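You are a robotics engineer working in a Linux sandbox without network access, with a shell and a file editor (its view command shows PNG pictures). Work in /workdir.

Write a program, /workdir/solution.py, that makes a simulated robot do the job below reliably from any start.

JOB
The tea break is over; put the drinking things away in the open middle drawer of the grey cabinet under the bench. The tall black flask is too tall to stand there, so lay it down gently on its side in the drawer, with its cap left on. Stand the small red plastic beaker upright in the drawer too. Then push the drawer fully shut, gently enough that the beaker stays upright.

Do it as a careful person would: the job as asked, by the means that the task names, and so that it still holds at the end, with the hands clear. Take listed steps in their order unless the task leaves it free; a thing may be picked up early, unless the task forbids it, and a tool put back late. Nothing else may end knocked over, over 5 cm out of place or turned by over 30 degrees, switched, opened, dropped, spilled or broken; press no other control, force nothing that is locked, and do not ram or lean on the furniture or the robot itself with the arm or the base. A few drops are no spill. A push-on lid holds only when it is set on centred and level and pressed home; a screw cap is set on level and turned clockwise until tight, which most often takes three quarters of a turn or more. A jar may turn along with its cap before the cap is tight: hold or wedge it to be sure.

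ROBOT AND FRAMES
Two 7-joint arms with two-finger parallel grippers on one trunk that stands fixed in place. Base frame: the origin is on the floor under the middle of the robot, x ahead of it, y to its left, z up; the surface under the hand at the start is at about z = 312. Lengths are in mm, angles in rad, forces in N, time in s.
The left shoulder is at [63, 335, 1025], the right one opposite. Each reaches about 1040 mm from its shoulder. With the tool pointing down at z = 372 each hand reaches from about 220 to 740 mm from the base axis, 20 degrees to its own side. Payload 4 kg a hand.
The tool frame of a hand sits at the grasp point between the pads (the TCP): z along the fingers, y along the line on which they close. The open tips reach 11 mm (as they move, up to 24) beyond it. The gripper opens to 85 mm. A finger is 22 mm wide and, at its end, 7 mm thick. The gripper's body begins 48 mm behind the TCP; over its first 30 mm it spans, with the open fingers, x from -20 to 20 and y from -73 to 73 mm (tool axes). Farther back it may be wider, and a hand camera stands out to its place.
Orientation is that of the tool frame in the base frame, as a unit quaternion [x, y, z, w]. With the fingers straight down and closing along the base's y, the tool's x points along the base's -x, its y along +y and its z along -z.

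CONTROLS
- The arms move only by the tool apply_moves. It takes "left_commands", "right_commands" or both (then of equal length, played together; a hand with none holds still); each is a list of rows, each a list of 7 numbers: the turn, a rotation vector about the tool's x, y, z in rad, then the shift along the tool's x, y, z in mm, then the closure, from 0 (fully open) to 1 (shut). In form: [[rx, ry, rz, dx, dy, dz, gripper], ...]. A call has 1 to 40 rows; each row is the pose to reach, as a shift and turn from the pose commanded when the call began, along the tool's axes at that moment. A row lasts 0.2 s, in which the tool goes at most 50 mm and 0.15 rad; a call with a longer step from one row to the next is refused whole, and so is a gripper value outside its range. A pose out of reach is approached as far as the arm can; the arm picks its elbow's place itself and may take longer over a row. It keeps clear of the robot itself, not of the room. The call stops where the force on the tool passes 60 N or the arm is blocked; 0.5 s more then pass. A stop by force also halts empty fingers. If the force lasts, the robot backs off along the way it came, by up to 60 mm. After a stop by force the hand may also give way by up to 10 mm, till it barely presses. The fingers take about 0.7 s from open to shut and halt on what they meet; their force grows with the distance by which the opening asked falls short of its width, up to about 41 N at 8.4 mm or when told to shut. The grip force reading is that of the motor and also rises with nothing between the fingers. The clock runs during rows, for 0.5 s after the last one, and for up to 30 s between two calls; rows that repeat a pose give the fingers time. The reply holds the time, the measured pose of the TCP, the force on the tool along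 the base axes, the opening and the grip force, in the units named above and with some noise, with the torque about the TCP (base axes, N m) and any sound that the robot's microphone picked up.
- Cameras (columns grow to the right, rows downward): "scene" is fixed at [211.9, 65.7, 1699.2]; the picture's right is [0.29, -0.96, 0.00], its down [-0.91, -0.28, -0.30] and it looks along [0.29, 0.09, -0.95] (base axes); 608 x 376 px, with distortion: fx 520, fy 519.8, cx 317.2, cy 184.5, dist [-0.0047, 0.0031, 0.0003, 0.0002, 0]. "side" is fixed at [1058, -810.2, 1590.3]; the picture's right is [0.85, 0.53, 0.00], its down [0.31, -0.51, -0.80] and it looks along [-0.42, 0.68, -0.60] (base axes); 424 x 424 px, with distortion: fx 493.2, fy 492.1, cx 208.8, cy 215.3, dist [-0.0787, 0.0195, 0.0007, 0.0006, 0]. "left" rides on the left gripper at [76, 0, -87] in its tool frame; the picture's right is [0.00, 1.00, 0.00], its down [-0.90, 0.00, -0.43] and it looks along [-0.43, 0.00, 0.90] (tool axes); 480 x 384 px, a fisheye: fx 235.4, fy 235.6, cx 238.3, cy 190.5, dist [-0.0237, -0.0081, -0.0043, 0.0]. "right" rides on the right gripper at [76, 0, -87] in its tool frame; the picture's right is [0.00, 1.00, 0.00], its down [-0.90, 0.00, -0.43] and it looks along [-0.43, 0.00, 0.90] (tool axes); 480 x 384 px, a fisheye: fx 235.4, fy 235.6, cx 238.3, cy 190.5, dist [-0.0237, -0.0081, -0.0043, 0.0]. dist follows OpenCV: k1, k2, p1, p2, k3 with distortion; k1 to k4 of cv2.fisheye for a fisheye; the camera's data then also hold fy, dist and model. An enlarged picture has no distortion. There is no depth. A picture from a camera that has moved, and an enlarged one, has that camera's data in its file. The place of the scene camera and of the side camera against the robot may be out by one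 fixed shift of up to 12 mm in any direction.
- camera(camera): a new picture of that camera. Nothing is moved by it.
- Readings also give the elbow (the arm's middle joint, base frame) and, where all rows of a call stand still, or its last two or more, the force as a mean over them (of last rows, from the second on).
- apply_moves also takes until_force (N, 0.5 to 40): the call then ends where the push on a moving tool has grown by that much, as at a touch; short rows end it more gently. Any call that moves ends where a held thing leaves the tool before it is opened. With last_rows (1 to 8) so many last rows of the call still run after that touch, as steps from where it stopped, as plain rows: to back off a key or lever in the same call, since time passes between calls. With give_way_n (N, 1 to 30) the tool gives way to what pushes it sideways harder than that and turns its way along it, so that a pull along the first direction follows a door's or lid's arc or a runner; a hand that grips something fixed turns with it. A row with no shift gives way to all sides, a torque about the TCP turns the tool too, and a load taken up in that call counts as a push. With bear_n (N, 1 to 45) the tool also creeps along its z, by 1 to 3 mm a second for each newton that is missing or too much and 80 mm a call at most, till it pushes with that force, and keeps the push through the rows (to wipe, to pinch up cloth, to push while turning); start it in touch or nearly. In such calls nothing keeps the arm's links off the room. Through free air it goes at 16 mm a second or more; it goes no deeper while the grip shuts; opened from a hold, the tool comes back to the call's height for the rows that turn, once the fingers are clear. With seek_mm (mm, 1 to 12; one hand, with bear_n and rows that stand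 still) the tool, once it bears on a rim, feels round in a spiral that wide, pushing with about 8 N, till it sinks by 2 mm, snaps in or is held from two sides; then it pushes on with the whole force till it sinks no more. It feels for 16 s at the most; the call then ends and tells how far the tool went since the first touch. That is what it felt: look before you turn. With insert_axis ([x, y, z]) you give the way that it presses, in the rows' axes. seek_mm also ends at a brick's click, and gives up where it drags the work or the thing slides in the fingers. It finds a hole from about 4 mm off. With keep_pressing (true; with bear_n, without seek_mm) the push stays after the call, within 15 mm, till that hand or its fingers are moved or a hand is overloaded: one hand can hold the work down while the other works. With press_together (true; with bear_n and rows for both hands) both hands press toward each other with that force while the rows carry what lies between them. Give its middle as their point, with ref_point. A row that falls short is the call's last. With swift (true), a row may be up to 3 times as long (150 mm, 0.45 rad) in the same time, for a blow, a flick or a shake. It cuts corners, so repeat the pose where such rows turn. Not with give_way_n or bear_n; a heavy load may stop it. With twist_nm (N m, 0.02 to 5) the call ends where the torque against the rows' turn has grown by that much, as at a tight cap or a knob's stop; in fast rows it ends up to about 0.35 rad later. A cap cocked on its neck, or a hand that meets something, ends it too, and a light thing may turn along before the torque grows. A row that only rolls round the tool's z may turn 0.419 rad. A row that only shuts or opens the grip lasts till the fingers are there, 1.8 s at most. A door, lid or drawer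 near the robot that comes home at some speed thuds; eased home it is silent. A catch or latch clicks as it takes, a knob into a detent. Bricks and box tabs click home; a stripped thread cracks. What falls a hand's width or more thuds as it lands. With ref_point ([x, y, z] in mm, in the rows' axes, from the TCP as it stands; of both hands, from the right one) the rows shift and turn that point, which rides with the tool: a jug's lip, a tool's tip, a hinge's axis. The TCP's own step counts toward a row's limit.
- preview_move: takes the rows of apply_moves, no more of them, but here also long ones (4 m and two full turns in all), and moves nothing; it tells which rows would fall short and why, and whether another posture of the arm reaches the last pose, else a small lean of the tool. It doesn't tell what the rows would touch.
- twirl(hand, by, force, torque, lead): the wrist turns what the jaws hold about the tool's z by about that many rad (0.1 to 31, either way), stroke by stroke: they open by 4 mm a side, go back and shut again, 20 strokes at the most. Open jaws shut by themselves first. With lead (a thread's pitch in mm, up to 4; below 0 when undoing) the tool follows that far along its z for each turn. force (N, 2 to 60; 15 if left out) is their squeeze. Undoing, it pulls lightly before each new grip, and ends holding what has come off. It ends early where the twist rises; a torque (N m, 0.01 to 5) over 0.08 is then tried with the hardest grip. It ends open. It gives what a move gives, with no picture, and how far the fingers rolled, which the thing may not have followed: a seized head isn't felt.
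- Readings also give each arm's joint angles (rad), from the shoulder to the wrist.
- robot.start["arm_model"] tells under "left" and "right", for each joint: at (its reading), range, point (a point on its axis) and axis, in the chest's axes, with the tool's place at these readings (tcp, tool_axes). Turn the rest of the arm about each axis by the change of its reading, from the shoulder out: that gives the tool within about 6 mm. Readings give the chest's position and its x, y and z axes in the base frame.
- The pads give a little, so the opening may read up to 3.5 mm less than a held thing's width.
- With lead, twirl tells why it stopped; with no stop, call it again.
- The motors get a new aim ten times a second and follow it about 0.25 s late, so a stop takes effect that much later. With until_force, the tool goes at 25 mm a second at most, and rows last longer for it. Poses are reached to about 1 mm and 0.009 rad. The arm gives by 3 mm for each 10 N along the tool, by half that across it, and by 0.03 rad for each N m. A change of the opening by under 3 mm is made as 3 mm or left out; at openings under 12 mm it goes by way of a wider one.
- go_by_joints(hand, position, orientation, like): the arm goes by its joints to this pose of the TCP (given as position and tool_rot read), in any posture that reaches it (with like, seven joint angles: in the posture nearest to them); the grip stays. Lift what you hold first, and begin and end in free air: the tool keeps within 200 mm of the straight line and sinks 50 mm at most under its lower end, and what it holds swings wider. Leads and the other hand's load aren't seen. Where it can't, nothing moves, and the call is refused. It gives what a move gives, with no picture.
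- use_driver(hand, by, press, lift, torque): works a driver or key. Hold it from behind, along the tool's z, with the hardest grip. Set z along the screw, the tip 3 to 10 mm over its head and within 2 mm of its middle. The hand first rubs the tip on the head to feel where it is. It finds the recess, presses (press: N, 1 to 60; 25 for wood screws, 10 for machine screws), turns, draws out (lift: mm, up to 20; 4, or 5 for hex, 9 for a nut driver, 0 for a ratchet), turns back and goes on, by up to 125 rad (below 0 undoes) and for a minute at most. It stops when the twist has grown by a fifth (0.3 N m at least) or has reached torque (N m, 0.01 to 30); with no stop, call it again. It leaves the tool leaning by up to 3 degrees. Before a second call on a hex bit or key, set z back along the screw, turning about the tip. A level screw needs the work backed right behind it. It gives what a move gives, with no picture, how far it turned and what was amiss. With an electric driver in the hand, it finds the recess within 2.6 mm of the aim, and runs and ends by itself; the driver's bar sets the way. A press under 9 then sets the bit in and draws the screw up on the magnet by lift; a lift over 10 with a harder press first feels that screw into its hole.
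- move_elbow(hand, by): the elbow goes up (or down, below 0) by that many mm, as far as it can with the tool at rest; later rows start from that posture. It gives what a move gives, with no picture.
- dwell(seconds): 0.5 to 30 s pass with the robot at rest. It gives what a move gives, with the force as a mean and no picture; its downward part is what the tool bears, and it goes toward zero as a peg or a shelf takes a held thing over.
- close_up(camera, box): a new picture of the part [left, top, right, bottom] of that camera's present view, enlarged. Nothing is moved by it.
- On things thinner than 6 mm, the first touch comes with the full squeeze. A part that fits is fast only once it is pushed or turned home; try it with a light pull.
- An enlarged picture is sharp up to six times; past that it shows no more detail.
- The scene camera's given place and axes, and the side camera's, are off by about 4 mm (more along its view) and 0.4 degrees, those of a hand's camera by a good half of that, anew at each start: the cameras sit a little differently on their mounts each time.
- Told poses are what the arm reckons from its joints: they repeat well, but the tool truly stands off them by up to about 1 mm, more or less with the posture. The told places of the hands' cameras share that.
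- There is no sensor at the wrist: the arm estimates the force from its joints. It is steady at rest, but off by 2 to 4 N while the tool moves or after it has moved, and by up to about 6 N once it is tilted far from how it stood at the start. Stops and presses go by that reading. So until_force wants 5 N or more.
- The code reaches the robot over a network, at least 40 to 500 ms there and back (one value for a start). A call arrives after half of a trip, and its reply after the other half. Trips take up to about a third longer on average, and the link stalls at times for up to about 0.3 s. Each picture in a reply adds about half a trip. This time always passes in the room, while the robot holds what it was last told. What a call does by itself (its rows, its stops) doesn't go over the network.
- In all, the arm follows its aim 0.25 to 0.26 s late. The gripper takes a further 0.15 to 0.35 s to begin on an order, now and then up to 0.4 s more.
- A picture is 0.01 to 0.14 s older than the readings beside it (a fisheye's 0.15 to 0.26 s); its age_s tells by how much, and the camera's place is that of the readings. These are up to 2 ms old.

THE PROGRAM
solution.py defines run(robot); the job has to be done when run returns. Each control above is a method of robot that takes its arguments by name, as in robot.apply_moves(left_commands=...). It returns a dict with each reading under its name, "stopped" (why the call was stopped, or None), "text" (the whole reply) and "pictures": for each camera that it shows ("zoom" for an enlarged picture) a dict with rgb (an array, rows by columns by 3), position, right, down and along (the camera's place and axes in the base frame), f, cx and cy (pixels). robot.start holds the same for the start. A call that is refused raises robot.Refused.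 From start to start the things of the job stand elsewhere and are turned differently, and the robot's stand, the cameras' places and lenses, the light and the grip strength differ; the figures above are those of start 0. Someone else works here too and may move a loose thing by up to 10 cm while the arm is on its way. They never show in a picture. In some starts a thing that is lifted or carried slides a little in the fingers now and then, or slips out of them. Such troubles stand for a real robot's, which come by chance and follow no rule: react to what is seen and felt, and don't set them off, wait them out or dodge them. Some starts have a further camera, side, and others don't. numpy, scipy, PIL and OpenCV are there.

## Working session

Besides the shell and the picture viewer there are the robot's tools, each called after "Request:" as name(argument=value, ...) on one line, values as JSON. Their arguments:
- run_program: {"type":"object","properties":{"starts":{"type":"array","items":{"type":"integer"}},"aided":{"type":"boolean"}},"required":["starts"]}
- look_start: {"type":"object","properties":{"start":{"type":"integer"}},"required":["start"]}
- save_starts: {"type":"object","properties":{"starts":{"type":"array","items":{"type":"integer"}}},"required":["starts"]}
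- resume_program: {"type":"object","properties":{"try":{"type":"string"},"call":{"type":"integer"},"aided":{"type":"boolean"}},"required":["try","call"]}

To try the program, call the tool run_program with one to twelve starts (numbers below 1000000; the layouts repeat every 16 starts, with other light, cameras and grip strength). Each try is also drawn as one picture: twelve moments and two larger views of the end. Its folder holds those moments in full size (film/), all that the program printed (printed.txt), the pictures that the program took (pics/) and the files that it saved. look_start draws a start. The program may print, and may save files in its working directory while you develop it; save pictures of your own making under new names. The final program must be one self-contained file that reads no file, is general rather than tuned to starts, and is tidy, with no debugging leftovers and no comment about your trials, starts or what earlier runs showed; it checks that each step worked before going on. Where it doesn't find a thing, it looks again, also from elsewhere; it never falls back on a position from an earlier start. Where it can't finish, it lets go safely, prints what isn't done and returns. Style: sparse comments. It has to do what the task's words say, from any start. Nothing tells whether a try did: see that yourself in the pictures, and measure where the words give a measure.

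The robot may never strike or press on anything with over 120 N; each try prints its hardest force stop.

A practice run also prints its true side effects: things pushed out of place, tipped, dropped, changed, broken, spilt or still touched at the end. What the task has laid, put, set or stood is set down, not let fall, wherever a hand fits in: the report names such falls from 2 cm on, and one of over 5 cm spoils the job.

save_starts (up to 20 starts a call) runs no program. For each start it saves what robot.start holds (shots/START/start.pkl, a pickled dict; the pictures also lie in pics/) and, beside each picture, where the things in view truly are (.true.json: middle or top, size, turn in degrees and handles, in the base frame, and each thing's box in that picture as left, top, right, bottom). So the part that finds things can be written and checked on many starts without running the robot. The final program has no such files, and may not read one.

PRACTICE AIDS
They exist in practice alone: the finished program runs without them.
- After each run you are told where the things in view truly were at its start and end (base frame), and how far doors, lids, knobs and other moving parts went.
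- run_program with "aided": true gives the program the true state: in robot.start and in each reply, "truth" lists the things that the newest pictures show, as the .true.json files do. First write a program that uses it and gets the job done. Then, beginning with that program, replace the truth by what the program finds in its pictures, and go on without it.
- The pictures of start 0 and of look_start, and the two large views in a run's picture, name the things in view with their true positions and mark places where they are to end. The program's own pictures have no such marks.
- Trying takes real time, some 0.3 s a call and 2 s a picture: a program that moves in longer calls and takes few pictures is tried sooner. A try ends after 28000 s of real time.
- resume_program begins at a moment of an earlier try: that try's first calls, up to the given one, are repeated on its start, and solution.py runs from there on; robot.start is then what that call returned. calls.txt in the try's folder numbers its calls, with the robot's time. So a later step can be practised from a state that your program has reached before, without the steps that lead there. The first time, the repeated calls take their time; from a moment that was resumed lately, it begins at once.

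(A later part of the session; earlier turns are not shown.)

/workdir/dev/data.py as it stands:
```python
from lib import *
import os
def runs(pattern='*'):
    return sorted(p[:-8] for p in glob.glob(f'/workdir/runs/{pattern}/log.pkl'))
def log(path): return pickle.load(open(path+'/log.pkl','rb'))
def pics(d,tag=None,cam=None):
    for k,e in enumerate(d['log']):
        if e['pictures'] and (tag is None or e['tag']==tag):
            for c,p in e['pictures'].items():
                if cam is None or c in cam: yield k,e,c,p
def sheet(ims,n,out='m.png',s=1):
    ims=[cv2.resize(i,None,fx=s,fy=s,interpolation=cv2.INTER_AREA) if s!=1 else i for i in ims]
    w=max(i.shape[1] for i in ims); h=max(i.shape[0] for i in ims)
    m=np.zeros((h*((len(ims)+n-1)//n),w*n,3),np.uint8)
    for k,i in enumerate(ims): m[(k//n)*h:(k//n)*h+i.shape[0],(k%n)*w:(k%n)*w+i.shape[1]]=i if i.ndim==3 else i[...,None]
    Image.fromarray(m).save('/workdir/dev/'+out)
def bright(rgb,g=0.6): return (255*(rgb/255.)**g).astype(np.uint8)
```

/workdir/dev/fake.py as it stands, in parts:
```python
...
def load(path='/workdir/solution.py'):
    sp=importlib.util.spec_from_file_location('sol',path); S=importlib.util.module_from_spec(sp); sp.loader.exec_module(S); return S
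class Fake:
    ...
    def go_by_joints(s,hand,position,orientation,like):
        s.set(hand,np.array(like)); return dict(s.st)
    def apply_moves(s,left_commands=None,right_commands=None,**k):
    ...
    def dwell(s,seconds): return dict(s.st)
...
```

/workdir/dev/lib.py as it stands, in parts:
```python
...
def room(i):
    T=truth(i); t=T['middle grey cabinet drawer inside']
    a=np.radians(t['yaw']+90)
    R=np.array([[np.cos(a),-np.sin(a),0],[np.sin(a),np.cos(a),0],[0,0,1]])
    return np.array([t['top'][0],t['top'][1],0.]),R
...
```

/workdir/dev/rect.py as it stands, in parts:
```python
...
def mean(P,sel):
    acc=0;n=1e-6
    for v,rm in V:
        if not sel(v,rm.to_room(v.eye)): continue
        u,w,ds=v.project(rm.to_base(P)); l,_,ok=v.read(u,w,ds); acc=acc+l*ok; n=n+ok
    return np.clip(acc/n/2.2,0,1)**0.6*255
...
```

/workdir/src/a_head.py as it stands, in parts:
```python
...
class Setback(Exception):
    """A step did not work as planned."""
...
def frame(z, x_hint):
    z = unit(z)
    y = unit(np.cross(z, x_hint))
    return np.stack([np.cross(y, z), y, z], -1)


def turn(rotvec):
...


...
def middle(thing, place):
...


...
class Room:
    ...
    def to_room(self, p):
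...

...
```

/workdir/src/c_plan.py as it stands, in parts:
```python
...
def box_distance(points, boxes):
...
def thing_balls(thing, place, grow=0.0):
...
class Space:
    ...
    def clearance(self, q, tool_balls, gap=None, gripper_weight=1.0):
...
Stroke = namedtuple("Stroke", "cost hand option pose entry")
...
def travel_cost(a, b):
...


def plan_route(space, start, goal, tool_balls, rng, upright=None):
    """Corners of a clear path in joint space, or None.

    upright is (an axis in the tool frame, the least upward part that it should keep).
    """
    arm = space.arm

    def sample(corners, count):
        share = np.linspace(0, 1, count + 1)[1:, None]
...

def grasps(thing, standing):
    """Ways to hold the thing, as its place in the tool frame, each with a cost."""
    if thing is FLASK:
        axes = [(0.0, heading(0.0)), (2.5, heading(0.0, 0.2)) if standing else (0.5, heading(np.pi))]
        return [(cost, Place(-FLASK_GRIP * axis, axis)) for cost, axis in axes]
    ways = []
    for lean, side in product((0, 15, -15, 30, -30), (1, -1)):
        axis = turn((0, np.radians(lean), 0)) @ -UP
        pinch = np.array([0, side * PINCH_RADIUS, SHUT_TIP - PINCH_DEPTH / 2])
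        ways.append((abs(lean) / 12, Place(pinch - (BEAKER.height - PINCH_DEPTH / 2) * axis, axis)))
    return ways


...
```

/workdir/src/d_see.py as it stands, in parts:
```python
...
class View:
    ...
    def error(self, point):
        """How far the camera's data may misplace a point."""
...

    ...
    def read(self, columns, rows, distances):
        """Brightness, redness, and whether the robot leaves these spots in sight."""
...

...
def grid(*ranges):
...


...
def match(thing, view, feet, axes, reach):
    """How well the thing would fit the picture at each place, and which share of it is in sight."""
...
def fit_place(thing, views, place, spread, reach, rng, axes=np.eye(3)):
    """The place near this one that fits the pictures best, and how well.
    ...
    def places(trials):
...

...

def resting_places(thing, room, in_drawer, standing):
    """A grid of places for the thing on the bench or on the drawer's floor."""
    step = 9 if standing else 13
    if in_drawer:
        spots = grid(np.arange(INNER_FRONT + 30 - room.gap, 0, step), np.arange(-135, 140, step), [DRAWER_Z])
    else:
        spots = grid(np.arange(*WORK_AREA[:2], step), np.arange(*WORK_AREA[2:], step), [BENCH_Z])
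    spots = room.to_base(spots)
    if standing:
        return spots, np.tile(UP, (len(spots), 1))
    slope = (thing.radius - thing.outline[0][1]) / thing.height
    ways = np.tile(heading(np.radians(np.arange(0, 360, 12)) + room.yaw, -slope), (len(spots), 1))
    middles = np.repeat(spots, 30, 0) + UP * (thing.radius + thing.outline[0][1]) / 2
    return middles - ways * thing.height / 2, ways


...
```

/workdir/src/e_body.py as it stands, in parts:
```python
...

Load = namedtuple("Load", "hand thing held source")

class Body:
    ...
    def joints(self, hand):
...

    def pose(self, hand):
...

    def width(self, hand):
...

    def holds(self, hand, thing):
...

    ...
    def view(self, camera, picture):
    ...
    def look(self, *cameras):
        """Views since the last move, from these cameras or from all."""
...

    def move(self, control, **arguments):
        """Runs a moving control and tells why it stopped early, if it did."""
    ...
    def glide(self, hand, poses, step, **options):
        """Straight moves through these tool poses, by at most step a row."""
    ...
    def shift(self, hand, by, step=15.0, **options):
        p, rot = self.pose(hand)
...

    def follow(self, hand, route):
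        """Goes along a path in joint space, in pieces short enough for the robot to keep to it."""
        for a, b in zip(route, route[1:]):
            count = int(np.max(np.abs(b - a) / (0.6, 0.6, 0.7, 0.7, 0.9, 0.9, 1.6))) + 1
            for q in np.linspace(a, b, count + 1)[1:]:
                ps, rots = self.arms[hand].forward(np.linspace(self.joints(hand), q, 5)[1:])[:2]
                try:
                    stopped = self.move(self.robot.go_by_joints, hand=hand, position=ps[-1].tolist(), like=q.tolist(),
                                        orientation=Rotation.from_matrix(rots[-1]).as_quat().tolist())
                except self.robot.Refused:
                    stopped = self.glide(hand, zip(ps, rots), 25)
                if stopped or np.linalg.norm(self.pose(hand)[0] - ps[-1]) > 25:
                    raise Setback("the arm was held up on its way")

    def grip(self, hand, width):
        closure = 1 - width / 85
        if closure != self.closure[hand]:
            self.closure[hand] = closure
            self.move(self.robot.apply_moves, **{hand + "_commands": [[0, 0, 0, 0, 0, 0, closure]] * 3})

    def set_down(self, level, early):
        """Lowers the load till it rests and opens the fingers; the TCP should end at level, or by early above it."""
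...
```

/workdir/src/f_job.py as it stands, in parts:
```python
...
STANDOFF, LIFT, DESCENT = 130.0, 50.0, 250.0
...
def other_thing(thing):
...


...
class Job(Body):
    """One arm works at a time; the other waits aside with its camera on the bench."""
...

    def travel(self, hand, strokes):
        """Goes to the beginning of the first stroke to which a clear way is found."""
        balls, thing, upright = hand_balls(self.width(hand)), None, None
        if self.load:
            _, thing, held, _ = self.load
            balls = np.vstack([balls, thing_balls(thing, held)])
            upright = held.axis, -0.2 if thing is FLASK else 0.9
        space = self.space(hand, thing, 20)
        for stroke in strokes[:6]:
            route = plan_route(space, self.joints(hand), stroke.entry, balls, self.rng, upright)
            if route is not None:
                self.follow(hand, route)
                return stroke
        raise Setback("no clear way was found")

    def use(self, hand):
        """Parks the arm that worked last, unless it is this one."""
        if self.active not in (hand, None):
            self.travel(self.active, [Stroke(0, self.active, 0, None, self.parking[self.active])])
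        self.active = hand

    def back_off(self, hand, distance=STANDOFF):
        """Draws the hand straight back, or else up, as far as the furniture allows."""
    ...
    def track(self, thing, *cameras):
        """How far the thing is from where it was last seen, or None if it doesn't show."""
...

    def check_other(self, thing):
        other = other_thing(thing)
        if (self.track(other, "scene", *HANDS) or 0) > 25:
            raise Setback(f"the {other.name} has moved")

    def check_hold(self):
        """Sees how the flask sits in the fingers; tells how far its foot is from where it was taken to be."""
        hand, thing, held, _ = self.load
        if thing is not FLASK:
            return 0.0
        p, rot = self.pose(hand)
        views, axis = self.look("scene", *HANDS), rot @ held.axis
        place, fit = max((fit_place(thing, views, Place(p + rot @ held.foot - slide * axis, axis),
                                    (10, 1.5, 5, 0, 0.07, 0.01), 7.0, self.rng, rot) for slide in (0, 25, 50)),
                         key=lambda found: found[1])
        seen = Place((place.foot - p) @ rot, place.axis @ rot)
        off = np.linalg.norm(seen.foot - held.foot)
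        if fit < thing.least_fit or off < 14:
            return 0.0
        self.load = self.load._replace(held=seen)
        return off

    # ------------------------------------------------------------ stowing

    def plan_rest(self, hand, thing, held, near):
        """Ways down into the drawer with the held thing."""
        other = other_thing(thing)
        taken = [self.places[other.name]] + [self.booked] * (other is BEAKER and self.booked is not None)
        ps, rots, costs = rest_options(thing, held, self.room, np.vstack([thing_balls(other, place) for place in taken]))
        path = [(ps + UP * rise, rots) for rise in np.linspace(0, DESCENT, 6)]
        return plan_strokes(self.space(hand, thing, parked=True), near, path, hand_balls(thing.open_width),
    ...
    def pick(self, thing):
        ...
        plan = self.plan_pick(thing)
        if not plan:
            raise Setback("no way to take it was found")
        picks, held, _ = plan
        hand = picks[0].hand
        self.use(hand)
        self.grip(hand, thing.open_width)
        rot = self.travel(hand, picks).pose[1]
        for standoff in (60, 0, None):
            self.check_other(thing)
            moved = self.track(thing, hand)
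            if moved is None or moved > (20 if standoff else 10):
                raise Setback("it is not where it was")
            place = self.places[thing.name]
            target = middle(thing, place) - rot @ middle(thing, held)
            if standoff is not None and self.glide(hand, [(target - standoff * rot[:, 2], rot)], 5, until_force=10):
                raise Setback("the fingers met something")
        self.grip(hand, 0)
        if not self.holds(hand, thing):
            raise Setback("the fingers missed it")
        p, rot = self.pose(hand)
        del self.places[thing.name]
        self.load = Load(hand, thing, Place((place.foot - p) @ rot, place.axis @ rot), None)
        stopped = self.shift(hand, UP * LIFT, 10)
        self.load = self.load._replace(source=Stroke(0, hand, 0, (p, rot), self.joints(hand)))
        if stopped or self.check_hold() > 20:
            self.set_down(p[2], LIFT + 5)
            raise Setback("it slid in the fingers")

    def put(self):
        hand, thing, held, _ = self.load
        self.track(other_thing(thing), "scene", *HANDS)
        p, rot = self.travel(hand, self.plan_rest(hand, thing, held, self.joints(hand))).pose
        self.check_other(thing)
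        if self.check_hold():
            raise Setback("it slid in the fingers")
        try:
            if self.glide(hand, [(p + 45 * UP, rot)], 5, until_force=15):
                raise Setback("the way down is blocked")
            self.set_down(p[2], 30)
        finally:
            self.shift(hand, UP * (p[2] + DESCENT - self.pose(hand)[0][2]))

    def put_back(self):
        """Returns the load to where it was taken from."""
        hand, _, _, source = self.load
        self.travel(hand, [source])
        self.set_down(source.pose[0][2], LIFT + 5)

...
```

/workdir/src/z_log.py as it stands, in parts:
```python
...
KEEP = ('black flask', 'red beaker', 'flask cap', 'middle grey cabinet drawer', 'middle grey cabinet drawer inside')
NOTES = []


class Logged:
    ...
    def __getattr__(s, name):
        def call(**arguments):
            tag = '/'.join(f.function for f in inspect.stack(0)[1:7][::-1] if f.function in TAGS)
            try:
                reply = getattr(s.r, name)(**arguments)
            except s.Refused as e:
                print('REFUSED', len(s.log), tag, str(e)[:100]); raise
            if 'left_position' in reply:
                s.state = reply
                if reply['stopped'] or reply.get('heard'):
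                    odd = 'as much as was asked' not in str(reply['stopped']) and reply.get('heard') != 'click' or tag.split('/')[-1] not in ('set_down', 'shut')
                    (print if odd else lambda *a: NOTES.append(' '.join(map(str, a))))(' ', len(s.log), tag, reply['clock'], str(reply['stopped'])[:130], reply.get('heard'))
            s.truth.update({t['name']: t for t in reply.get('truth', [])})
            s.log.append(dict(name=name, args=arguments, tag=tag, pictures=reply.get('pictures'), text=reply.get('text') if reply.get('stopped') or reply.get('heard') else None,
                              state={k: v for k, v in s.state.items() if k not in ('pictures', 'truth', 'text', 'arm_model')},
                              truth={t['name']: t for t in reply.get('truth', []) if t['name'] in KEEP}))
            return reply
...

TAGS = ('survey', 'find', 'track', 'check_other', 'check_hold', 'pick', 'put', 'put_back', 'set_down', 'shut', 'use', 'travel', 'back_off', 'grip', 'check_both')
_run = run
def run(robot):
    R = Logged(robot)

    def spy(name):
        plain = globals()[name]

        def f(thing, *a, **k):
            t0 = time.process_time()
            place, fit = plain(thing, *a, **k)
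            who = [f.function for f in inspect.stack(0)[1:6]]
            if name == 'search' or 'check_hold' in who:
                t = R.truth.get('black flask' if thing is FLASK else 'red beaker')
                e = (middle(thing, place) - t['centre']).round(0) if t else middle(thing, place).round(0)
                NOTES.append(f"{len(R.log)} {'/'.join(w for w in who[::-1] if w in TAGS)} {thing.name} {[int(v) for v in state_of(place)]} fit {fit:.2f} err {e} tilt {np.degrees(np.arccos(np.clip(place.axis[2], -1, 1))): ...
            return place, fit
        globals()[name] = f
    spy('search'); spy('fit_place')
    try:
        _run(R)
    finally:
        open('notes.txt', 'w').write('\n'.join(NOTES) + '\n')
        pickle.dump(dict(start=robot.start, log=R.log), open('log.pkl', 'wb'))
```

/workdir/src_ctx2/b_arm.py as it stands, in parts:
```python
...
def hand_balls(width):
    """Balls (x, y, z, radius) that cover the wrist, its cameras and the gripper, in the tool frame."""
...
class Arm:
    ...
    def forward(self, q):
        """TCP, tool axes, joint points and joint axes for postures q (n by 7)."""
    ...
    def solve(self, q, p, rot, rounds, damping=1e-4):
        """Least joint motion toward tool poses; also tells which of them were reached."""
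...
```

View /workdir/runs/012_start41/film.png

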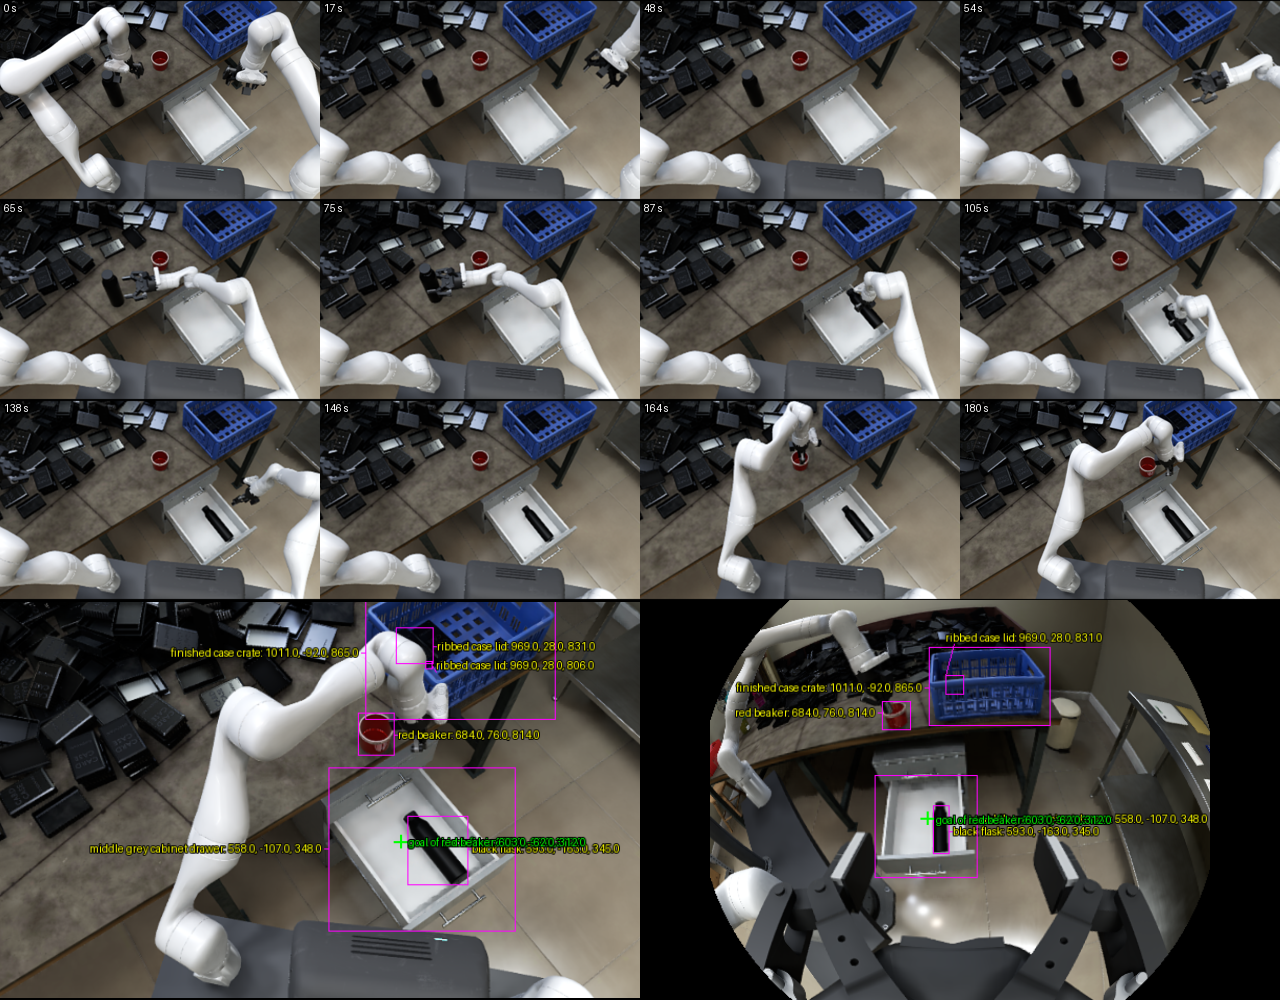

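```bash
cd /workdir/dev; python - <<'E'
from per import *
ims=[]
d=log('/workdir/runs/011_start36')
for k in (32,33,37,39):
    p=list(d['log'][k]['pictures'].values())[0]; ims.append(bright(p['rgb']))
d=log('/workdir/runs/011_start41')
for k in (75,80,82,83):
    p=list(d['log'][k]['pictures'].values())[0]; ims.append(bright(p['rgb'],0.8))
sheet(ims,4,s=0.75)
E
ls ../runs/012_start41/film
```

```text
00_0s.png
01_17s.png
02_48s.png
03_54s.png
04_65s.png
05_75s.png
06_87s.png
07_105s.png
08_138s.png
09_146s.png
10_164s.png
11_180s.png
```

View /workdir/dev/m.png

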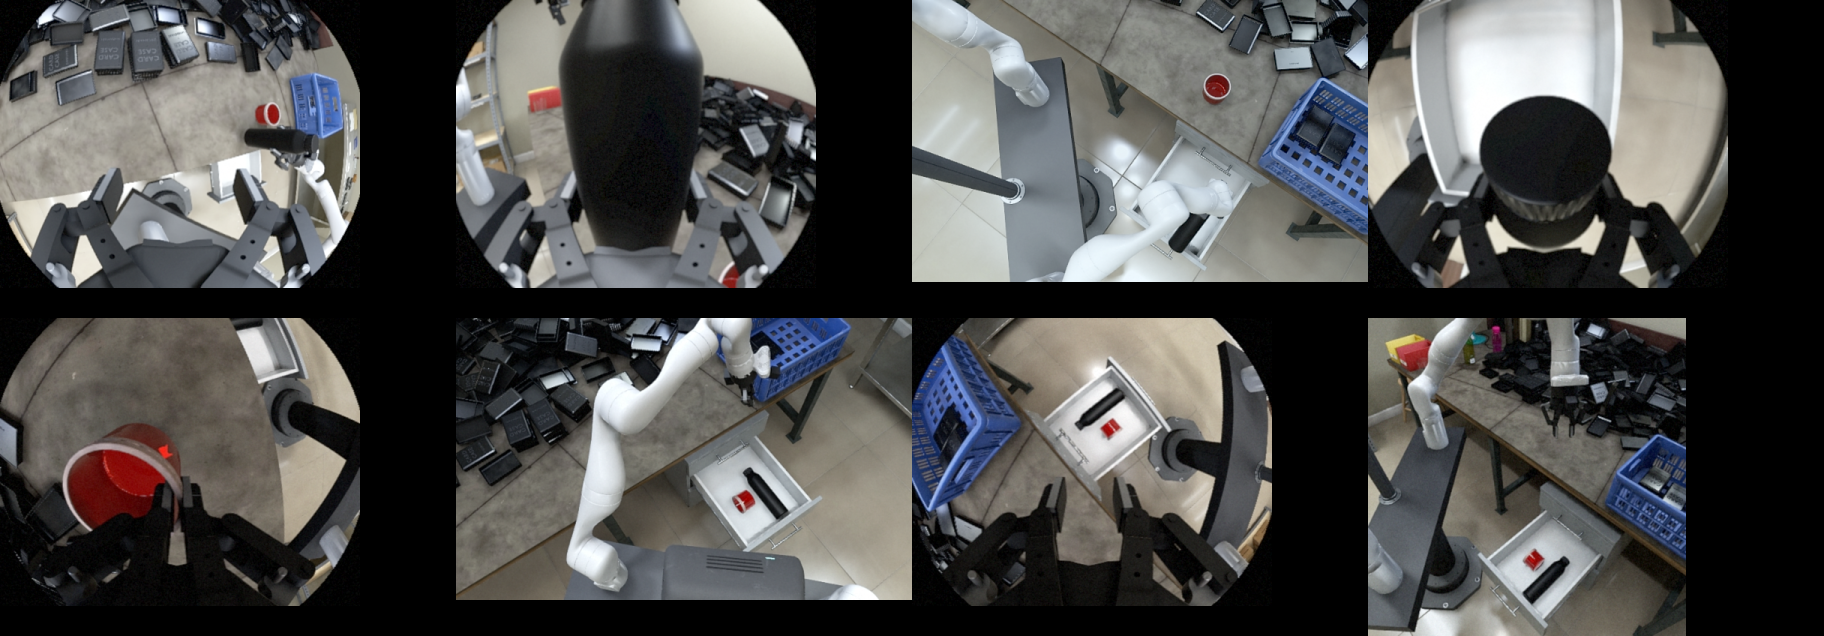

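```bash
cd /workdir/dev; grep -E "check_hold|track flask \[1" ../runs/011_start43/notes.txt | cut -c1-110; cat > stats.py <<'E'
import re,glob,sys,numpy as np
R={}
for f in sorted(glob.glob(f'/workdir/runs/{sys.argv[1]}/notes.txt')):
    for l in open(f):
        m=re.match(r'(\d+) (\S+) (\w+) \[(\d), (\d)\] fit (\S+) err \[(.*)\] tilt (\d+)/(\S+)',l)
        if not m: continue
        e=np.linalg.norm([float(x) for x in m[7].split()]); ok=e<15 and abs(float(m[8])-float(m[9]))<20
        R.setdefault((m[2].replace('check_both/',''),m[3],m[4]+m[5],'true' if ok else 'false'),[]).append((float(m[6]),e,f[-17:-10]))
for k in sorted(R):
    v=R[k]; f=np.array([x[0] for x in v]); e=np.array([x[1] for x in v])
    print(*k,len(v),'fit %.2f %.2f %.2f'%(f.min(),np.median(f),f.max()),*(['err %.0f %.0f'%(np.median(e),e.max())] if k[-1]=='true' else [v[f.argmax()][2]]))
E
python stats.py '01[01]*'
```

```text
32 pick/check_hold flask [0, 1] fit 0.48 err [ 3.  0. -2.] tilt 4/0 t 0.1
32 pick/check_hold flask [0, 1] fit 0.47 err [ 2.  1. -2.] tilt 4/0 t 0.1
32 pick/check_hold flask [0, 1] fit 0.49 err [ 2.  0. -2.] tilt 4/0 t 0.1
60 pick/check_hold flask [0, 1] fit 0.40 err [  2.   2. -11.] tilt 2/0 t 0.1
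60 pick/check_hold flask [0, 1] fit 0.41 err [ 2.  2. -9.] tilt 3/0 t 0.1
60 pick/check_hold flask [0, 1] fit 0.43 err [ -1.   3. -48.] tilt 11/0 t 0.1
66 put/check_hold flask [0, 0] fit 0.65 err [ 1. -3. -1.] tilt 88/90 t 0.1
66 put/check_hold flask [0, 0] fit 0.66 err [ 2. -4. -1.] tilt 88/90 t 0.1
66 put/check_hold flask [0, 0] fit 0.63 err [ 0. -2. -2.] tilt 87/90 t 0.2
83 pick/check_other/track flask [1, 0] fit 0.54 err [9. 2. 1.] tilt 90/90 t 0.9
87 pick/check_other/track flask [1, 0] fit 0.38 err [4. 7. 1.] tilt 90/90 t 0.9
91 pick/check_other/track flask [1, 0] fit 0.35 err [ 0. 10.  1.] tilt 90/90 t 0.8
96 put/track flask [1, 0] fit 0.62 err [-0. 10.  1.] tilt 90/90 t 0.6
102 put/check_other/track flask [1, 0] fit 0.60 err [ 27. -13.   1.] tilt 90/90 t 0.8
102 put/track flask [1, 0] fit 0.60 err [ 26. -13.   1.] tilt 90/90 t 0.8
106 put/check_other/track flask [1, 0] fit 0.57 err [24. -9.  1.] tilt 90/90 t 0.9
find beaker 00 false 63 fit 0.02 0.21 0.42 start39
find beaker 01 false 28 fit 0.02 0.04 0.06 start33
find beaker 01 true 35 fit 0.21 0.47 0.54 err 4 10
find beaker 10 false 61 fit 0.00 0.03 0.23 start34
find beaker 10 true 2 fit 0.33 0.33 0.33 err 4 4
find beaker 11 false 37 fit 0.00 0.01 0.42 start41
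find beaker 11 true 26 fit 0.37 0.42 0.45 err 2 4
find flask 00 false 43 fit 0.17 0.25 0.41 start34
find flask 01 false 28 fit 0.12 0.19 0.23 start40
find flask 01 true 15 fit 0.51 0.56 0.60 err 4 8
find flask 10 false 16 fit 0.03 0.15 0.61 start43
find flask 10 true 27 fit 0.58 0.69 0.75 err 5 8
find flask 11 false 43 fit 0.00 0.18 0.29 start40
pick/check_hold flask 01 false 4 fit 0.32 0.40 0.43 start43
pick/check_hold flask 01 true 41 fit 0.40 0.49 0.55 err 4 11
pick/check_other/track beaker 01 false 2 fit 0.10 0.21 0.32 start37
pick/check_other/track beaker 01 true 43 fit 0.09 0.46 0.51 err 4 14
pick/check_other/track flask 10 false 5 fit 0.05 0.27 0.40 start34
pick/check_other/track flask 10 true 51 fit 0.15 0.31 0.66 err 5 13
pick/track beaker 01 false 1 fit 0.00 0.00 0.00 start45
pick/track beaker 01 true 55 fit 0.41 0.52 0.64 err 2 4
pick/track flask 01 true 45 fit 0.39 0.59 0.66 err 3 5
put/check_hold flask 00 false 3 fit 0.20 0.23 0.24 start36
put/check_hold flask 00 true 39 fit 0.59 0.63 0.68 err 5 10
put/check_other/track beaker 01 true 14 fit 0.42 0.48 0.53 err 5 10
put/check_other/track flask 10 false 2 fit 0.57 0.58 0.60 start43
put/check_other/track flask 10 true 12 fit 0.58 0.69 0.75 err 4 7
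put/track beaker 01 false 1 fit 0.16 0.16 0.16 start37
put/track beaker 01 true 13 fit 0.35 0.48 0.51 err 4 14
put/track flask 10 false 2 fit 0.08 0.34 0.60 start43
put/track flask 10 true 13 fit 0.18 0.27 0.62 err 5 11
```

```bash
cd /workdir; cat > solution.py <<'E'
import numpy as np
def run(robot):
    s=robot.apply_moves(right_commands=[[0,0,0,0,0,-40*k,0] for k in range(1,4)])
    t=robot.dwell(seconds=0.5); print('dwell',t['clock']-s['clock']); s=t
    for k,d in enumerate((5,10,20,30,40,60,80,120,160,240,320)):
        p=np.array(s['right_position'])+(0,d*(1 if k%2 else -1),0)
        t=robot.go_by_joints(hand='right',position=p.tolist(),orientation=s['right_tool_rot'],like=s['right_joint angles'])
        print(d,round(t['clock']-s['clock'],2),np.abs(np.array(t['right_joint angles'])-s['right_joint angles']).max().round(2),end=' | '); s=t
E
```

```text
(no output)
```

Request:
run_program(starts=[32], aided=true)

```text
start 32: the program crashed; ended at 12 s after 10 calls; force stops 0; side effects: none; picture: runs/013_start32/film.png
truly, at the start (base frame, mm): black flask middle [491.0, 274.0, 911.0], turned -171.0 degrees; middle grey cabinet drawer inside top [568.0, -26.0, 312.0], turned -45.0 degrees; red beaker middle [667.0, 242.0, 814.0], turned 37.0 degrees; middle grey cabinet drawer middle [522.0, -71.0, 348.0], slid to 400.0 (shut 0.0, open 455.0); flask cap middle [491.0, 274.0, 1035.0], turned -171.0 degrees
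truly, at the end (base frame, mm): black flask middle [491.0, 274.0, 911.0], turned -171.0 degrees; middle grey cabinet drawer inside top [568.0, -26.0, 312.0], turned -45.0 degrees; red beaker middle [667.0, 242.0, 814.0], turned 37.0 degrees; middle grey cabinet drawer middle [522.0, -71.0, 348.0], slid to 400.0 (shut 0.0, open 455.0); flask cap middle [491.0, 274.0, 1035.0], turned -171.0 degrees
truly, parts that move: middle grey cabinet drawer slides from 0 (shut) to 455 (open) mm: 400 at the start, 400 to 400 on the way, 400 at the end
dwell 1.2000000000000002
5 0.9 0.01 | 10 1.2 0.12 | 20 1.1 0.05 | 30 1.3 0.14 | 40 1.1 0.09 | 60 1.3 0.17 | 80 1.4 0.19 | Traceback (most recent call last):
  File "<frozen runpy>", line 203, in _run_module_as_main
  File "<frozen runpy>", line 88, in _run_code
  File "solution.py", line 7, in run
    t=robot.go_by_joints(hand='right',position=p.tolist(),orientation=s['right_tool_rot'],like=s['right_joint angles'])
    return self._answer()
           ~~~~~~~~~~~~^^
Refused: it found no way there; nothing moved
```

```bash
cd /workdir; cat > dev/ed.py <<'E'
def sub(path, old, new):
    path='/workdir/src/'+path
    s=open(path).read(); assert s.count(old)==1,(path,old,s.count(old)); open(path,'w').write(s.replace(old,new))
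def between(path, a, b, new):
    path='/workdir/src/'+path
    s=open(path).read(); assert s.count(a)==1,(a,s.count(a)); i=s.index(a); j=s.index(b,i+1) if b else len(s); open(path,'w').write(s[:i]+new+s[j:])
E
cd dev; python - <<'E'
from ed import *
between('c_plan.py','def plan_route(','def grasps(','''def plan_route(space, start, goal, tool_balls, rng, carried=None):
    """Corners of a clear path in joint space, or None. carried is a thing and its place in the tool frame."""
    arm = space.arm

    def sample(corners, count):
        share = np.linspace(0, 1, count + 1)[1:, None]
        return (corners[..., :-1, None, :] + share * np.diff(corners, axis=-2)[..., None, :]).reshape(-1, 7)

    def cost(corners):
        q = sample(corners, 8)
        free = space.clearance(q, tool_balls)
        p, rot = arm.forward(q)[:2]
        strain = np.maximum(0, 1 - free / 80) ** 2 * 3 + np.maximum(0, 10 - free) * 0.5
        strain += 8 * np.maximum(0, rot[:, 2, 2])  # joint moves are refused where the wrist hangs below the fingers
        if carried:
            strain += carry_cost(space.room, *carried, p, rot)
        length = travel_cost(corners[:, 1:], corners[:, :-1])
        return (length + (length + 0.2) * strain.reshape(len(corners), -1, 8).mean(2)).sum(1)

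    def clear(corners):
        ends = space.clearance(corners[[0, -1]], tool_balls)
        return space.clearance(sample(corners, 60), tool_balls).min() > min(15, ends.min() - 2)

    straight = np.linspace(start, goal, 5)
    if cost(straight[None])[0] < 1.05 * travel_cost(start, goal) + 0.05 and clear(straight):
        return straight[[0, -1]]
    bends = np.array([(0.7, 1, 0.7), (0.7, 0, -0.7), (0.4, -0.4, 0.4)])
    for spread in (0.25, 0.5, 0.9):
        best = straight[None]
        for sigma in np.geomspace(spread, 0.03, 24 if carried else 10):
            paths = best[rng.integers(len(best), size=70)]
            noise = bends.T @ rng.normal(size=(70, 3, 7)) * sigma
            paths[:, 1:-1] = np.clip(paths[:, 1:-1] + noise, arm.low + 0.15, arm.high - 0.15)
            paths = np.concatenate([best, paths])
            best = paths[np.argsort(cost(paths))[:5]]
        if clear(best[0]):
            return best[0]
    return None


def carry_cost(room, thing, held, p, rot):
    """Favours carrying a thing top up, low, and over the bench or the drawer rather than over the floor."""
    spots = room.to_room(p + rot @ middle(thing, held))
    safe = [(BENCH_EDGE + 50, *WORK_AREA[1:], 0, 2000), (110 - room.gap, 50, -90, 90, 0, 2000)]
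    return (15 * np.maximum(0, (-0.2 if thing is FLASK else 0.9) - rot[:, 2] @ held.axis)
            + np.maximum(0, box_distance(spots, safe)) / 15 + np.maximum(0, spots[:, 2] - BENCH_Z - thing.height) / 100)


''')
between('e_body.py','    def follow(','    def grip(','''    def go_by_joints(self, hand, q):
        """Tells whether the robot took the move."""
        p, rot = self.arms[hand].forward(q[None])[:2]
        try:
            self.move(self.robot.go_by_joints, hand=hand, position=p[0].tolist(), like=q.tolist(),
                      orientation=Rotation.from_matrix(rot[0]).as_quat().tolist())
        except self.robot.Refused:
            return False
        return True

    def follow(self, hand, route):
        """Goes along a path in joint space, leg by leg; with a load, at a slow and even pace."""
        longest = np.array((0.6, 0.6, 0.7, 0.7, 0.9, 0.9, 1.6)) * (0.55 if self.load else 1)
        for a, b in zip(route, route[1:]):
            corners = np.linspace(a, b, int(np.max(np.abs(b - a) / longest)) + 2)
            for start, q in zip(corners, corners[1:]):
                ps, rots = self.arms[hand].forward(np.linspace(start, q, 4)[1:])[:2]
                if self.load or not self.go_by_joints(hand, q):
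                    stopped = self.glide(hand, zip(ps, rots), 14)
                    if not stopped and np.abs(self.joints(hand) - q).max() > 0.12:
                        self.go_by_joints(hand, q)  # straight moves let the elbow drift
                if self.state["stopped"] or np.linalg.norm(self.pose(hand)[0] - ps[-1]) > 25:
                    raise Setback("the arm was held up on its way")
                yield

''')
sub('e_body.py','"hand thing held source"','"hand thing held seen source"')
between('f_job.py','    def travel(','    def use(','''    def tool_balls(self, hand):
        balls = [hand_balls(self.width(hand))]
        if self.load:
            balls += [thing_balls(self.load.thing, place) for place in (self.load.held, self.load.seen)]
        return np.vstack(balls)

    def travel(self, hand, strokes):
        """Goes to the beginning of the first stroke to which a clear way is found."""
        carried = self.load and (self.load.thing, self.load.seen)
        space = self.space(hand, carried and self.load.thing, 20)
        for stroke in strokes[:6]:
            route = plan_route(space, self.joints(hand), stroke.entry, self.tool_balls(hand), self.rng, carried)
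            if route is not None:
                for _ in self.follow(hand, route):
                    if self.load and self.check_hold():
                        self.back_off(hand, 40)
                        raise Setback("it slid in the fingers")
                return stroke
        raise Setback("no clear way was found")

    def check_way(self, hand, thing, ps, rot, balls):
        """Looks at the other thing again and makes sure that the tool can still pass these points."""
        self.track(other_thing(thing), "scene", *HANDS)
        q, ok = self.arms[hand].solve(np.tile(self.joints(hand), (len(ps), 1)), ps, rot, 8)
        if not ok.all() or self.space(hand, thing).clearance(q, balls).min() < -2:
            raise Setback("the way is no longer clear")

''')
between('f_job.py','    def check_other(','    # ------------------------------------------------------------ stowing','''    def check_hold(self):
        """Sees how the flask sits in the fingers; tells whether it has slid along them."""
        hand, thing, held, seen, _ = self.load
        if thing is not FLASK:
            return False
        seen = find_hold(self.look("scene", *HANDS), *self.pose(hand), held, seen, self.rng)
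        slid = abs(seen.foot @ seen.axis - held.foot @ held.axis) > 15
        self.load = self.load._replace(seen=seen, held=Place(held.axis * (seen.foot @ seen.axis), held.axis) if slid else held)
        return slid

''')
between('f_job.py','        for standoff in (60, 0, None):','    def put_back(','''        for standoff in (60, 0, None):
            moved = self.track(thing, hand)
            if moved is None or moved > (20 if standoff else 10):
                raise Setback("it is not where it was")
            place = self.places[thing.name]
            target = middle(thing, place) - rot @ middle(thing, held)
            if standoff is not None:
                self.check_way(hand, thing, target - np.outer((60, 30, 0), rot[:, 2]), rot, self.tool_balls(hand))
                if self.glide(hand, [(target - standoff * rot[:, 2], rot)], 5, until_force=10):
                    raise Setback("the fingers met something")
        self.grip(hand, 0)
        if not self.holds(hand, thing):
            raise Setback("the fingers missed it")
        p, rot = self.pose(hand)
        del self.places[thing.name]
        held = Place((place.foot - p) @ rot, place.axis @ rot)
        lifted = self.arms[hand].solve(self.joints(hand)[None], p + UP * LIFT, rot, 8)[0][0]
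        self.load = Load(hand, thing, held, held, Stroke(0, hand, 0, (p, rot), lifted))
        if self.shift(hand, UP * LIFT, 10) or self.check_hold():
            self.set_down(p[2], LIFT + 5)
            raise Setback("it slid in the fingers")

    def put(self):
        hand, thing, held, _, _ = self.load
        self.track(other_thing(thing), "scene", *HANDS)
        p, rot = self.travel(hand, self.plan_rest(hand, thing, held, self.joints(hand))).pose
        balls = np.vstack([hand_balls(thing.open_width), thing_balls(thing, held)])
        self.check_way(hand, thing, p + np.outer(np.linspace(12, DESCENT, 6), UP), rot, balls)
        try:
            if self.glide(hand, [(p + 45 * UP, rot)], 5, until_force=15):
                raise Setback("the way down is blocked")
            self.set_down(p[2], 30)
        finally:
            self.shift(hand, UP * (p[2] + DESCENT - self.pose(hand)[0][2]))

''')
sub('f_job.py','hand, _, _, source = self.load','hand, _, _, _, source = self.load')
sub('d_see.py','''def resting_places(''','''def find_hold(views, p, rot, held, seen, rng):
    """The flask's place in the frame of the tool that holds it."""
    slides, tilts = grid(np.arange(-40, 121, 5), np.radians(np.arange(-42, 43, 3))).T
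    axes = turn(np.outer(tilts, (0, 1, 0))) @ held.axis
    feet = -(FLASK_GRIP + slides)[:, None] * axes
    fits = sum(match(FLASK, view, p + feet @ rot.T, axes @ rot.T, 5.0)[0] / view.error(p) for view in views)
    guesses = [seen, Place(feet[fits.argmax()], axes[fits.argmax()])]
    found = [fit_place(FLASK, views, Place(p + rot @ guess.foot, rot @ guess.axis), (4, 1.5, 4, 0, 0.04, 0.01), 6.0, rng, rot)
             for guess in guesses]
    place, fit = found[found[1][1] > found[0][1] + 0.08]
    return Place((place.foot - p) @ rot, place.axis @ rot) if fit > 0.35 else seen


def resting_places(''')
sub('z_log.py',"""    spy('search'); spy('fit_place')
""","""    spy('search'); spy('fit_place')
    exec(open_inject, globals())
""")
sub('z_log.py',"NOTES = []\n","NOTES = []\nopen_inject = ''\n")
sub('z_log.py',"'check_other', ","'check_way', 'go_by_joints', ")
sub('z_log.py',"inspect.stack(0)[1:7]","inspect.stack(0)[1:9]")
E
cat > ../src/y_high.py <<'E'
open_inject = '''
_grip = Job.grip
def grip(self, hand, width):
    import sys
    f = sys._getframe(1)
    if width == 0 and f.f_code.co_name == 'pick' and f.f_locals['thing'] is FLASK and not hasattr(self, 'injected'):
        self.injected = s = [20, 35, 50, 70][int(self.robot.start['right_position'][0] * 10) % 4]
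        print('inject', s)
        self.shift(hand, UP * s, 5)
        f.f_locals['place'].foot[2] += s
    _grip(self, hand, width)
Job.grip = grip
_check = Job.check_hold
def check_hold(self):
    import sys
    if sys._getframe(1).f_code.co_name == 'pick':
        self.look('scene', *HANDS)
        return False
    return _check(self)
Job.check_hold = check_hold
'''
E
cd ..; ./build.sh z_log y_high
```

```text
1289 solution.py
```

Request:
run_program(starts=[46,47,48,49,50,51], aided=true)

```text
start 46: the program ran to its end; ended at 127 s after 64 calls; force stops 0; side effects: none; picture: runs/014_start46/film.png
truly, at the start (base frame, mm): black flask middle [377.0, 367.0, 911.0], turned 148.0 degrees; middle grey cabinet drawer inside top [568.0, -26.0, 312.0], turned -45.0 degrees; red beaker middle [717.0, 293.0, 814.0], turned 62.0 degrees; middle grey cabinet drawer middle [522.0, -71.0, 348.0], slid to 400.0 (shut 0.0, open 455.0); flask cap middle [377.0, 367.0, 1035.0], turned 148.0 degrees
truly, at the end (base frame, mm): black flask middle [375.0, 366.0, 911.0], turned 155.0 degrees; middle grey cabinet drawer inside top [568.0, -26.0, 312.0], turned -45.0 degrees; red beaker middle [717.0, 293.0, 814.0], turned 62.0 degrees; middle grey cabinet drawer middle [522.0, -71.0, 348.0], slid to 400.0 (shut 0.0, open 455.0); flask cap middle [375.0, 366.0, 1035.0], turned 155.0 degrees; ribbed case lid middle [484.0, 723.0, 869.0], turned 45.0 degrees; card case middle [484.0, 723.0, 866.0], turned 45.0 degrees; ribbed case lid middle [482.0, 725.0, 844.0], turned 49.0 degrees; card case middle [482.0, 725.0, 841.0], turned 49.0 degrees; ribbed case lid middle [435.0, 814.0, 844.0], turned 37.0 degrees; ribbed case lid middle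 [486.0, 726.0, 819.0], turned 45.0 degrees; card case middle [435.0, 814.0, 841.0], turned 37.0 degrees
truly, parts that move: middle grey cabinet drawer slides from 0 (shut) to 455 (open) mm: 400 at the start, 400 to 400 on the way, 400 at the end
inject 70
The flask needs another go: it slid in the fingers.
The flask needs another go: no clear way was found.
The flask needs another go: no clear way was found.
The flask needs another go: no clear way was found.
The flask needs another go: no clear way was found.
The flask needs another go: no clear way was found.
The flask needs another go: no clear way was found.
The flask needs another go: no clear way was found.
Not done: laying the flask in the drawer, standing the beaker in the drawer, shutting the drawer (the flask could not be put in the drawer).

start 47: the program ran to its end; ended at 315 s after 137 calls; force stops 0; side effects: none; picture: runs/014_start47/film.png
truly, at the start (base frame, mm): black flask middle [268.0, 587.0, 911.0], turned 83.0 degrees; middle grey cabinet drawer inside top [520.0, 433.0, 312.0], turned 0.0 degrees; red beaker middle [492.0, 671.0, 814.0], turned -47.0 degrees; middle grey cabinet drawer middle [520.0, 369.0, 348.0], slid to 400.0 (shut 0.0, open 455.0); flask cap middle [268.0, 587.0, 1035.0], turned 83.0 degrees
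truly, at the end (base frame, mm): black flask middle [449.0, 768.0, 346.0], turned -180.0 degrees; red beaker middle [597.0, 736.0, 346.0], turned -113.0 degrees; middle grey cabinet drawer middle [520.0, 769.0, 348.0], slid to -0.0 (shut 0.0, open 455.0); flask cap middle [450.0, 644.0, 346.0], turned -180.0 degrees; top grey cabinet drawer middle [520.0, 773.0, 503.0], slid to 0.0 (shut 0.0, open 455.0)
truly, parts that move: middle grey cabinet drawer slides from 0 (shut) to 455 (open) mm: 400 at the start, 0 to 400 on the way, -0 at the end; top grey cabinet drawer slides from 0 (shut) to 455 (open) mm: 0 at the start, 0 to 0 on the way, 0 at the end; bottom grey cabinet drawer slides from 0 (shut) to 455 (open) mm: 0 at the start, 0 to 0 on the way, 0 at the end
The flask needs another go: it is not where it was.
inject 50
The flask needs another go: it slid in the fingers.
The flask and the beaker are in the drawer, and the drawer is shut.

start 48: the program ran to its end; ended at 352 s after 148 calls; force stops 0; side effects: none; picture: runs/014_start48/film.png
truly, at the start (base frame, mm): black flask middle [491.0, 274.0, 911.0], turned -171.0 degrees; middle grey cabinet drawer inside top [568.0, -26.0, 312.0], turned -45.0 degrees; red beaker middle [668.0, 242.0, 814.0], turned 37.0 degrees; middle grey cabinet drawer middle [522.0, -72.0, 348.0], slid to 400.0 (shut 0.0, open 455.0); flask cap middle [491.0, 274.0, 1035.0], turned -171.0 degrees
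truly, at the end (base frame, mm): black flask middle [750.0, 253.0, 346.0], turned 135.0 degrees; red beaker middle [802.0, 94.0, 346.0], turned -19.0 degrees; middle grey cabinet drawer middle [805.0, 211.0, 348.0], slid to -0.0 (shut 0.0, open 455.0); top grey cabinet drawer middle [808.0, 214.0, 503.0], slid to 0.0 (shut 0.0, open 455.0); ribbed case lid middle [484.0, 723.0, 869.0], turned 45.0 degrees; card case middle [484.0, 723.0, 866.0], turned 45.0 degrees; ribbed case lid middle [483.0, 725.0, 844.0], turned 49.0 degrees; card case middle [483.0, 725.0, 841.0], turned 49.0 degrees; ribbed case lid middle [486.0, 726.0, 819.0], turned 45.0 degrees; ribbed case lid middle [435.0, 814.0, 844.0], turned 37.0 degrees; card case middle [486.0, 726.0, 816.0], turned 45.0 degrees
truly, parts that move: middle grey cabinet drawer slides from 0 (shut) to 455 (open) mm: 400 at the start, 0 to 400 on the way, -0 at the end; top grey cabinet drawer slides from 0 (shut) to 455 (open) mm: 0 at the start, 0 to 0 on the way, 0 at the end; bottom grey cabinet drawer slides from 0 (shut) to 455 (open) mm: 0 at the start, 0 to 0 on the way, 0 at the end
inject 20
The flask needs another go: it slid in the fingers.
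The flask and the beaker are in the drawer, and the drawer is shut.

start 49: the program ran to its end; ended at 339 s after 146 calls; force stops 0; side effects: none; picture: runs/014_start49/film.png
truly, at the start (base frame, mm): black flask middle [605.0, 166.0, 911.0], turned 78.0 degrees; middle grey cabinet drawer inside top [568.0, -26.0, 312.0], turned -45.0 degrees; red beaker middle [726.0, 314.0, 814.0], turned -155.0 degrees; middle grey cabinet drawer middle [522.0, -71.0, 348.0], slid to 400.0 (shut 0.0, open 455.0); flask cap middle [605.0, 166.0, 1035.0], turned 78.0 degrees
truly, at the end (base frame, mm): black flask middle [851.0, 154.0, 346.0], turned 118.0 degrees; red beaker middle [726.0, 243.0, 346.0], turned 79.0 degrees; middle grey cabinet drawer middle [805.0, 212.0, 348.0], slid to -0.0 (shut 0.0, open 455.0); top grey cabinet drawer middle [808.0, 214.0, 503.0], slid to 0.0 (shut 0.0, open 455.0); ribbed case lid middle [484.0, 723.0, 869.0], turned 45.0 degrees; card case middle [484.0, 723.0, 866.0], turned 45.0 degrees; ribbed case lid middle [482.0, 725.0, 844.0], turned 49.0 degrees; card case middle [482.0, 725.0, 841.0], turned 49.0 degrees; ribbed case lid middle [486.0, 726.0, 819.0], turned 45.0 degrees
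truly, parts that move: middle grey cabinet drawer slides from 0 (shut) to 455 (open) mm: 400 at the start, 0 to 400 on the way, -0 at the end; top grey cabinet drawer slides from 0 (shut) to 455 (open) mm: 0 at the start, 0 to 0 on the way, 0 at the end; bottom grey cabinet drawer slides from 0 (shut) to 455 (open) mm: 0 at the start, 0 to 0 on the way, 0 at the end
inject 20
The flask needs another go: it slid in the fingers.
The flask and the beaker are in the drawer, and the drawer is shut.

start 50: the program ran to its end; ended at 348 s after 145 calls; force stops 0; side effects: none; picture: runs/014_start50/film.png
truly, at the start (base frame, mm): black flask middle [529.0, 307.0, 911.0], turned -123.0 degrees; middle grey cabinet drawer inside top [603.0, -62.0, 312.0], turned -45.0 degrees; red beaker middle [801.0, 210.0, 814.0], turned -89.0 degrees; middle grey cabinet drawer middle [558.0, -107.0, 348.0], slid to 400.0 (shut 0.0, open 455.0); flask cap middle [529.0, 307.0, 1035.0], turned -123.0 degrees
truly, at the end (base frame, mm): black flask middle [885.0, 129.0, 346.0], turned -45.0 degrees; red beaker middle [758.0, 209.0, 346.0], turned -147.0 degrees; middle grey cabinet drawer middle [841.0, 176.0, 348.0], slid to -0.0 (shut 0.0, open 455.0); flask cap middle [798.0, 41.0, 346.0], turned -45.0 degrees; top grey cabinet drawer middle [843.0, 179.0, 503.0], slid to 0.0 (shut 0.0, open 455.0); ribbed case lid middle [520.0, 687.0, 869.0], turned 45.0 degrees; card case middle [520.0, 687.0, 866.0], turned 45.0 degrees; ribbed case lid middle [518.0, 690.0, 844.0], turned 49.0 degrees; card case middle [518.0, 690.0, 841.0], turned 49.0 degrees; ribbed case lid middle [471.0, 778.0, 844.0], turned 37.0 degrees
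truly, parts that move: middle grey cabinet drawer slides from 0 (shut) to 455 (open) mm: 400 at the start, 0 to 400 on the way, -0 at the end; top grey cabinet drawer slides from 0 (shut) to 455 (open) mm: 0 at the start, 0 to 0 on the way, 0 at the end; bottom grey cabinet drawer slides from 0 (shut) to 455 (open) mm: 0 at the start, 0 to 0 on the way, 0 at the end
inject 35
The flask needs another go: it slid in the fingers.
The flask and the beaker are in the drawer, and the drawer is shut.

start 51: the program ran to its end; ended at 135 s after 63 calls; force stops 0; side effects: none; picture: runs/014_start51/film.png
truly, at the start (base frame, mm): black flask middle [707.0, 235.0, 911.0], turned 13.0 degrees; middle grey cabinet drawer inside top [639.0, -26.0, 312.0], turned -45.0 degrees; red beaker middle [643.0, 401.0, 814.0], turned 145.0 degrees; middle grey cabinet drawer middle [593.0, -72.0, 348.0], slid to 400.0 (shut 0.0, open 455.0); flask cap middle [707.0, 235.0, 1035.0], turned 13.0 degrees
truly, at the end (base frame, mm): black flask middle [708.0, 235.0, 911.0], turned 6.0 degrees; middle grey cabinet drawer inside top [639.0, -26.0, 312.0], turned -45.0 degrees; red beaker middle [643.0, 401.0, 814.0], turned 145.0 degrees; middle grey cabinet drawer middle [593.0, -72.0, 348.0], slid to 400.0 (shut 0.0, open 455.0); flask cap middle [708.0, 235.0, 1035.0], turned 6.0 degrees; ribbed case lid middle [1005.0, 63.0, 831.0], turned 46.0 degrees; card case middle [1005.0, 63.0, 828.0], turned 46.0 degrees; ribbed case lid middle [1004.0, 64.0, 806.0], turned 45.0 degrees; card case middle [1004.0, 64.0, 803.0], turned 45.0 degrees; ribbed case lid middle [555.0, 723.0, 869.0], turned 45.0 degrees; ribbed case lid middle [867.0, 436.0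, 806.0], turned 54.0 degrees; card case middle [555.0, 723.0, 866.0], turned 45.0 degrees; ribbed case lid middle [553.0, 725.0, 844.0], turned 49.0 degrees; finished case crate middle [1047.0, -57.0, 865.0], turned -45.0 degrees; ribbed case lid middle [506.0, 814.0, 844.0], turned 37.0 degrees; case base middle [1012.0, 322.0, 791.0], turned -6.0 degrees
truly, parts that move: middle grey cabinet drawer slides from 0 (shut) to 455 (open) mm: 400 at the start, 400 to 400 on the way, 400 at the end
inject 70
The flask needs another go: it slid in the fingers.
The flask needs another go: no clear way was found.
The flask needs another go: no clear way was found.
The flask needs another go: no clear way was found.
The flask needs another go: no clear way was found.
The flask needs another go: no clear way was found.
The flask needs another go: no clear way was found.
The flask needs another go: no clear way was found.
Not done: laying the flask in the drawer, standing the beaker in the drawer, shutting the drawer (the flask could not be put in the drawer).
```

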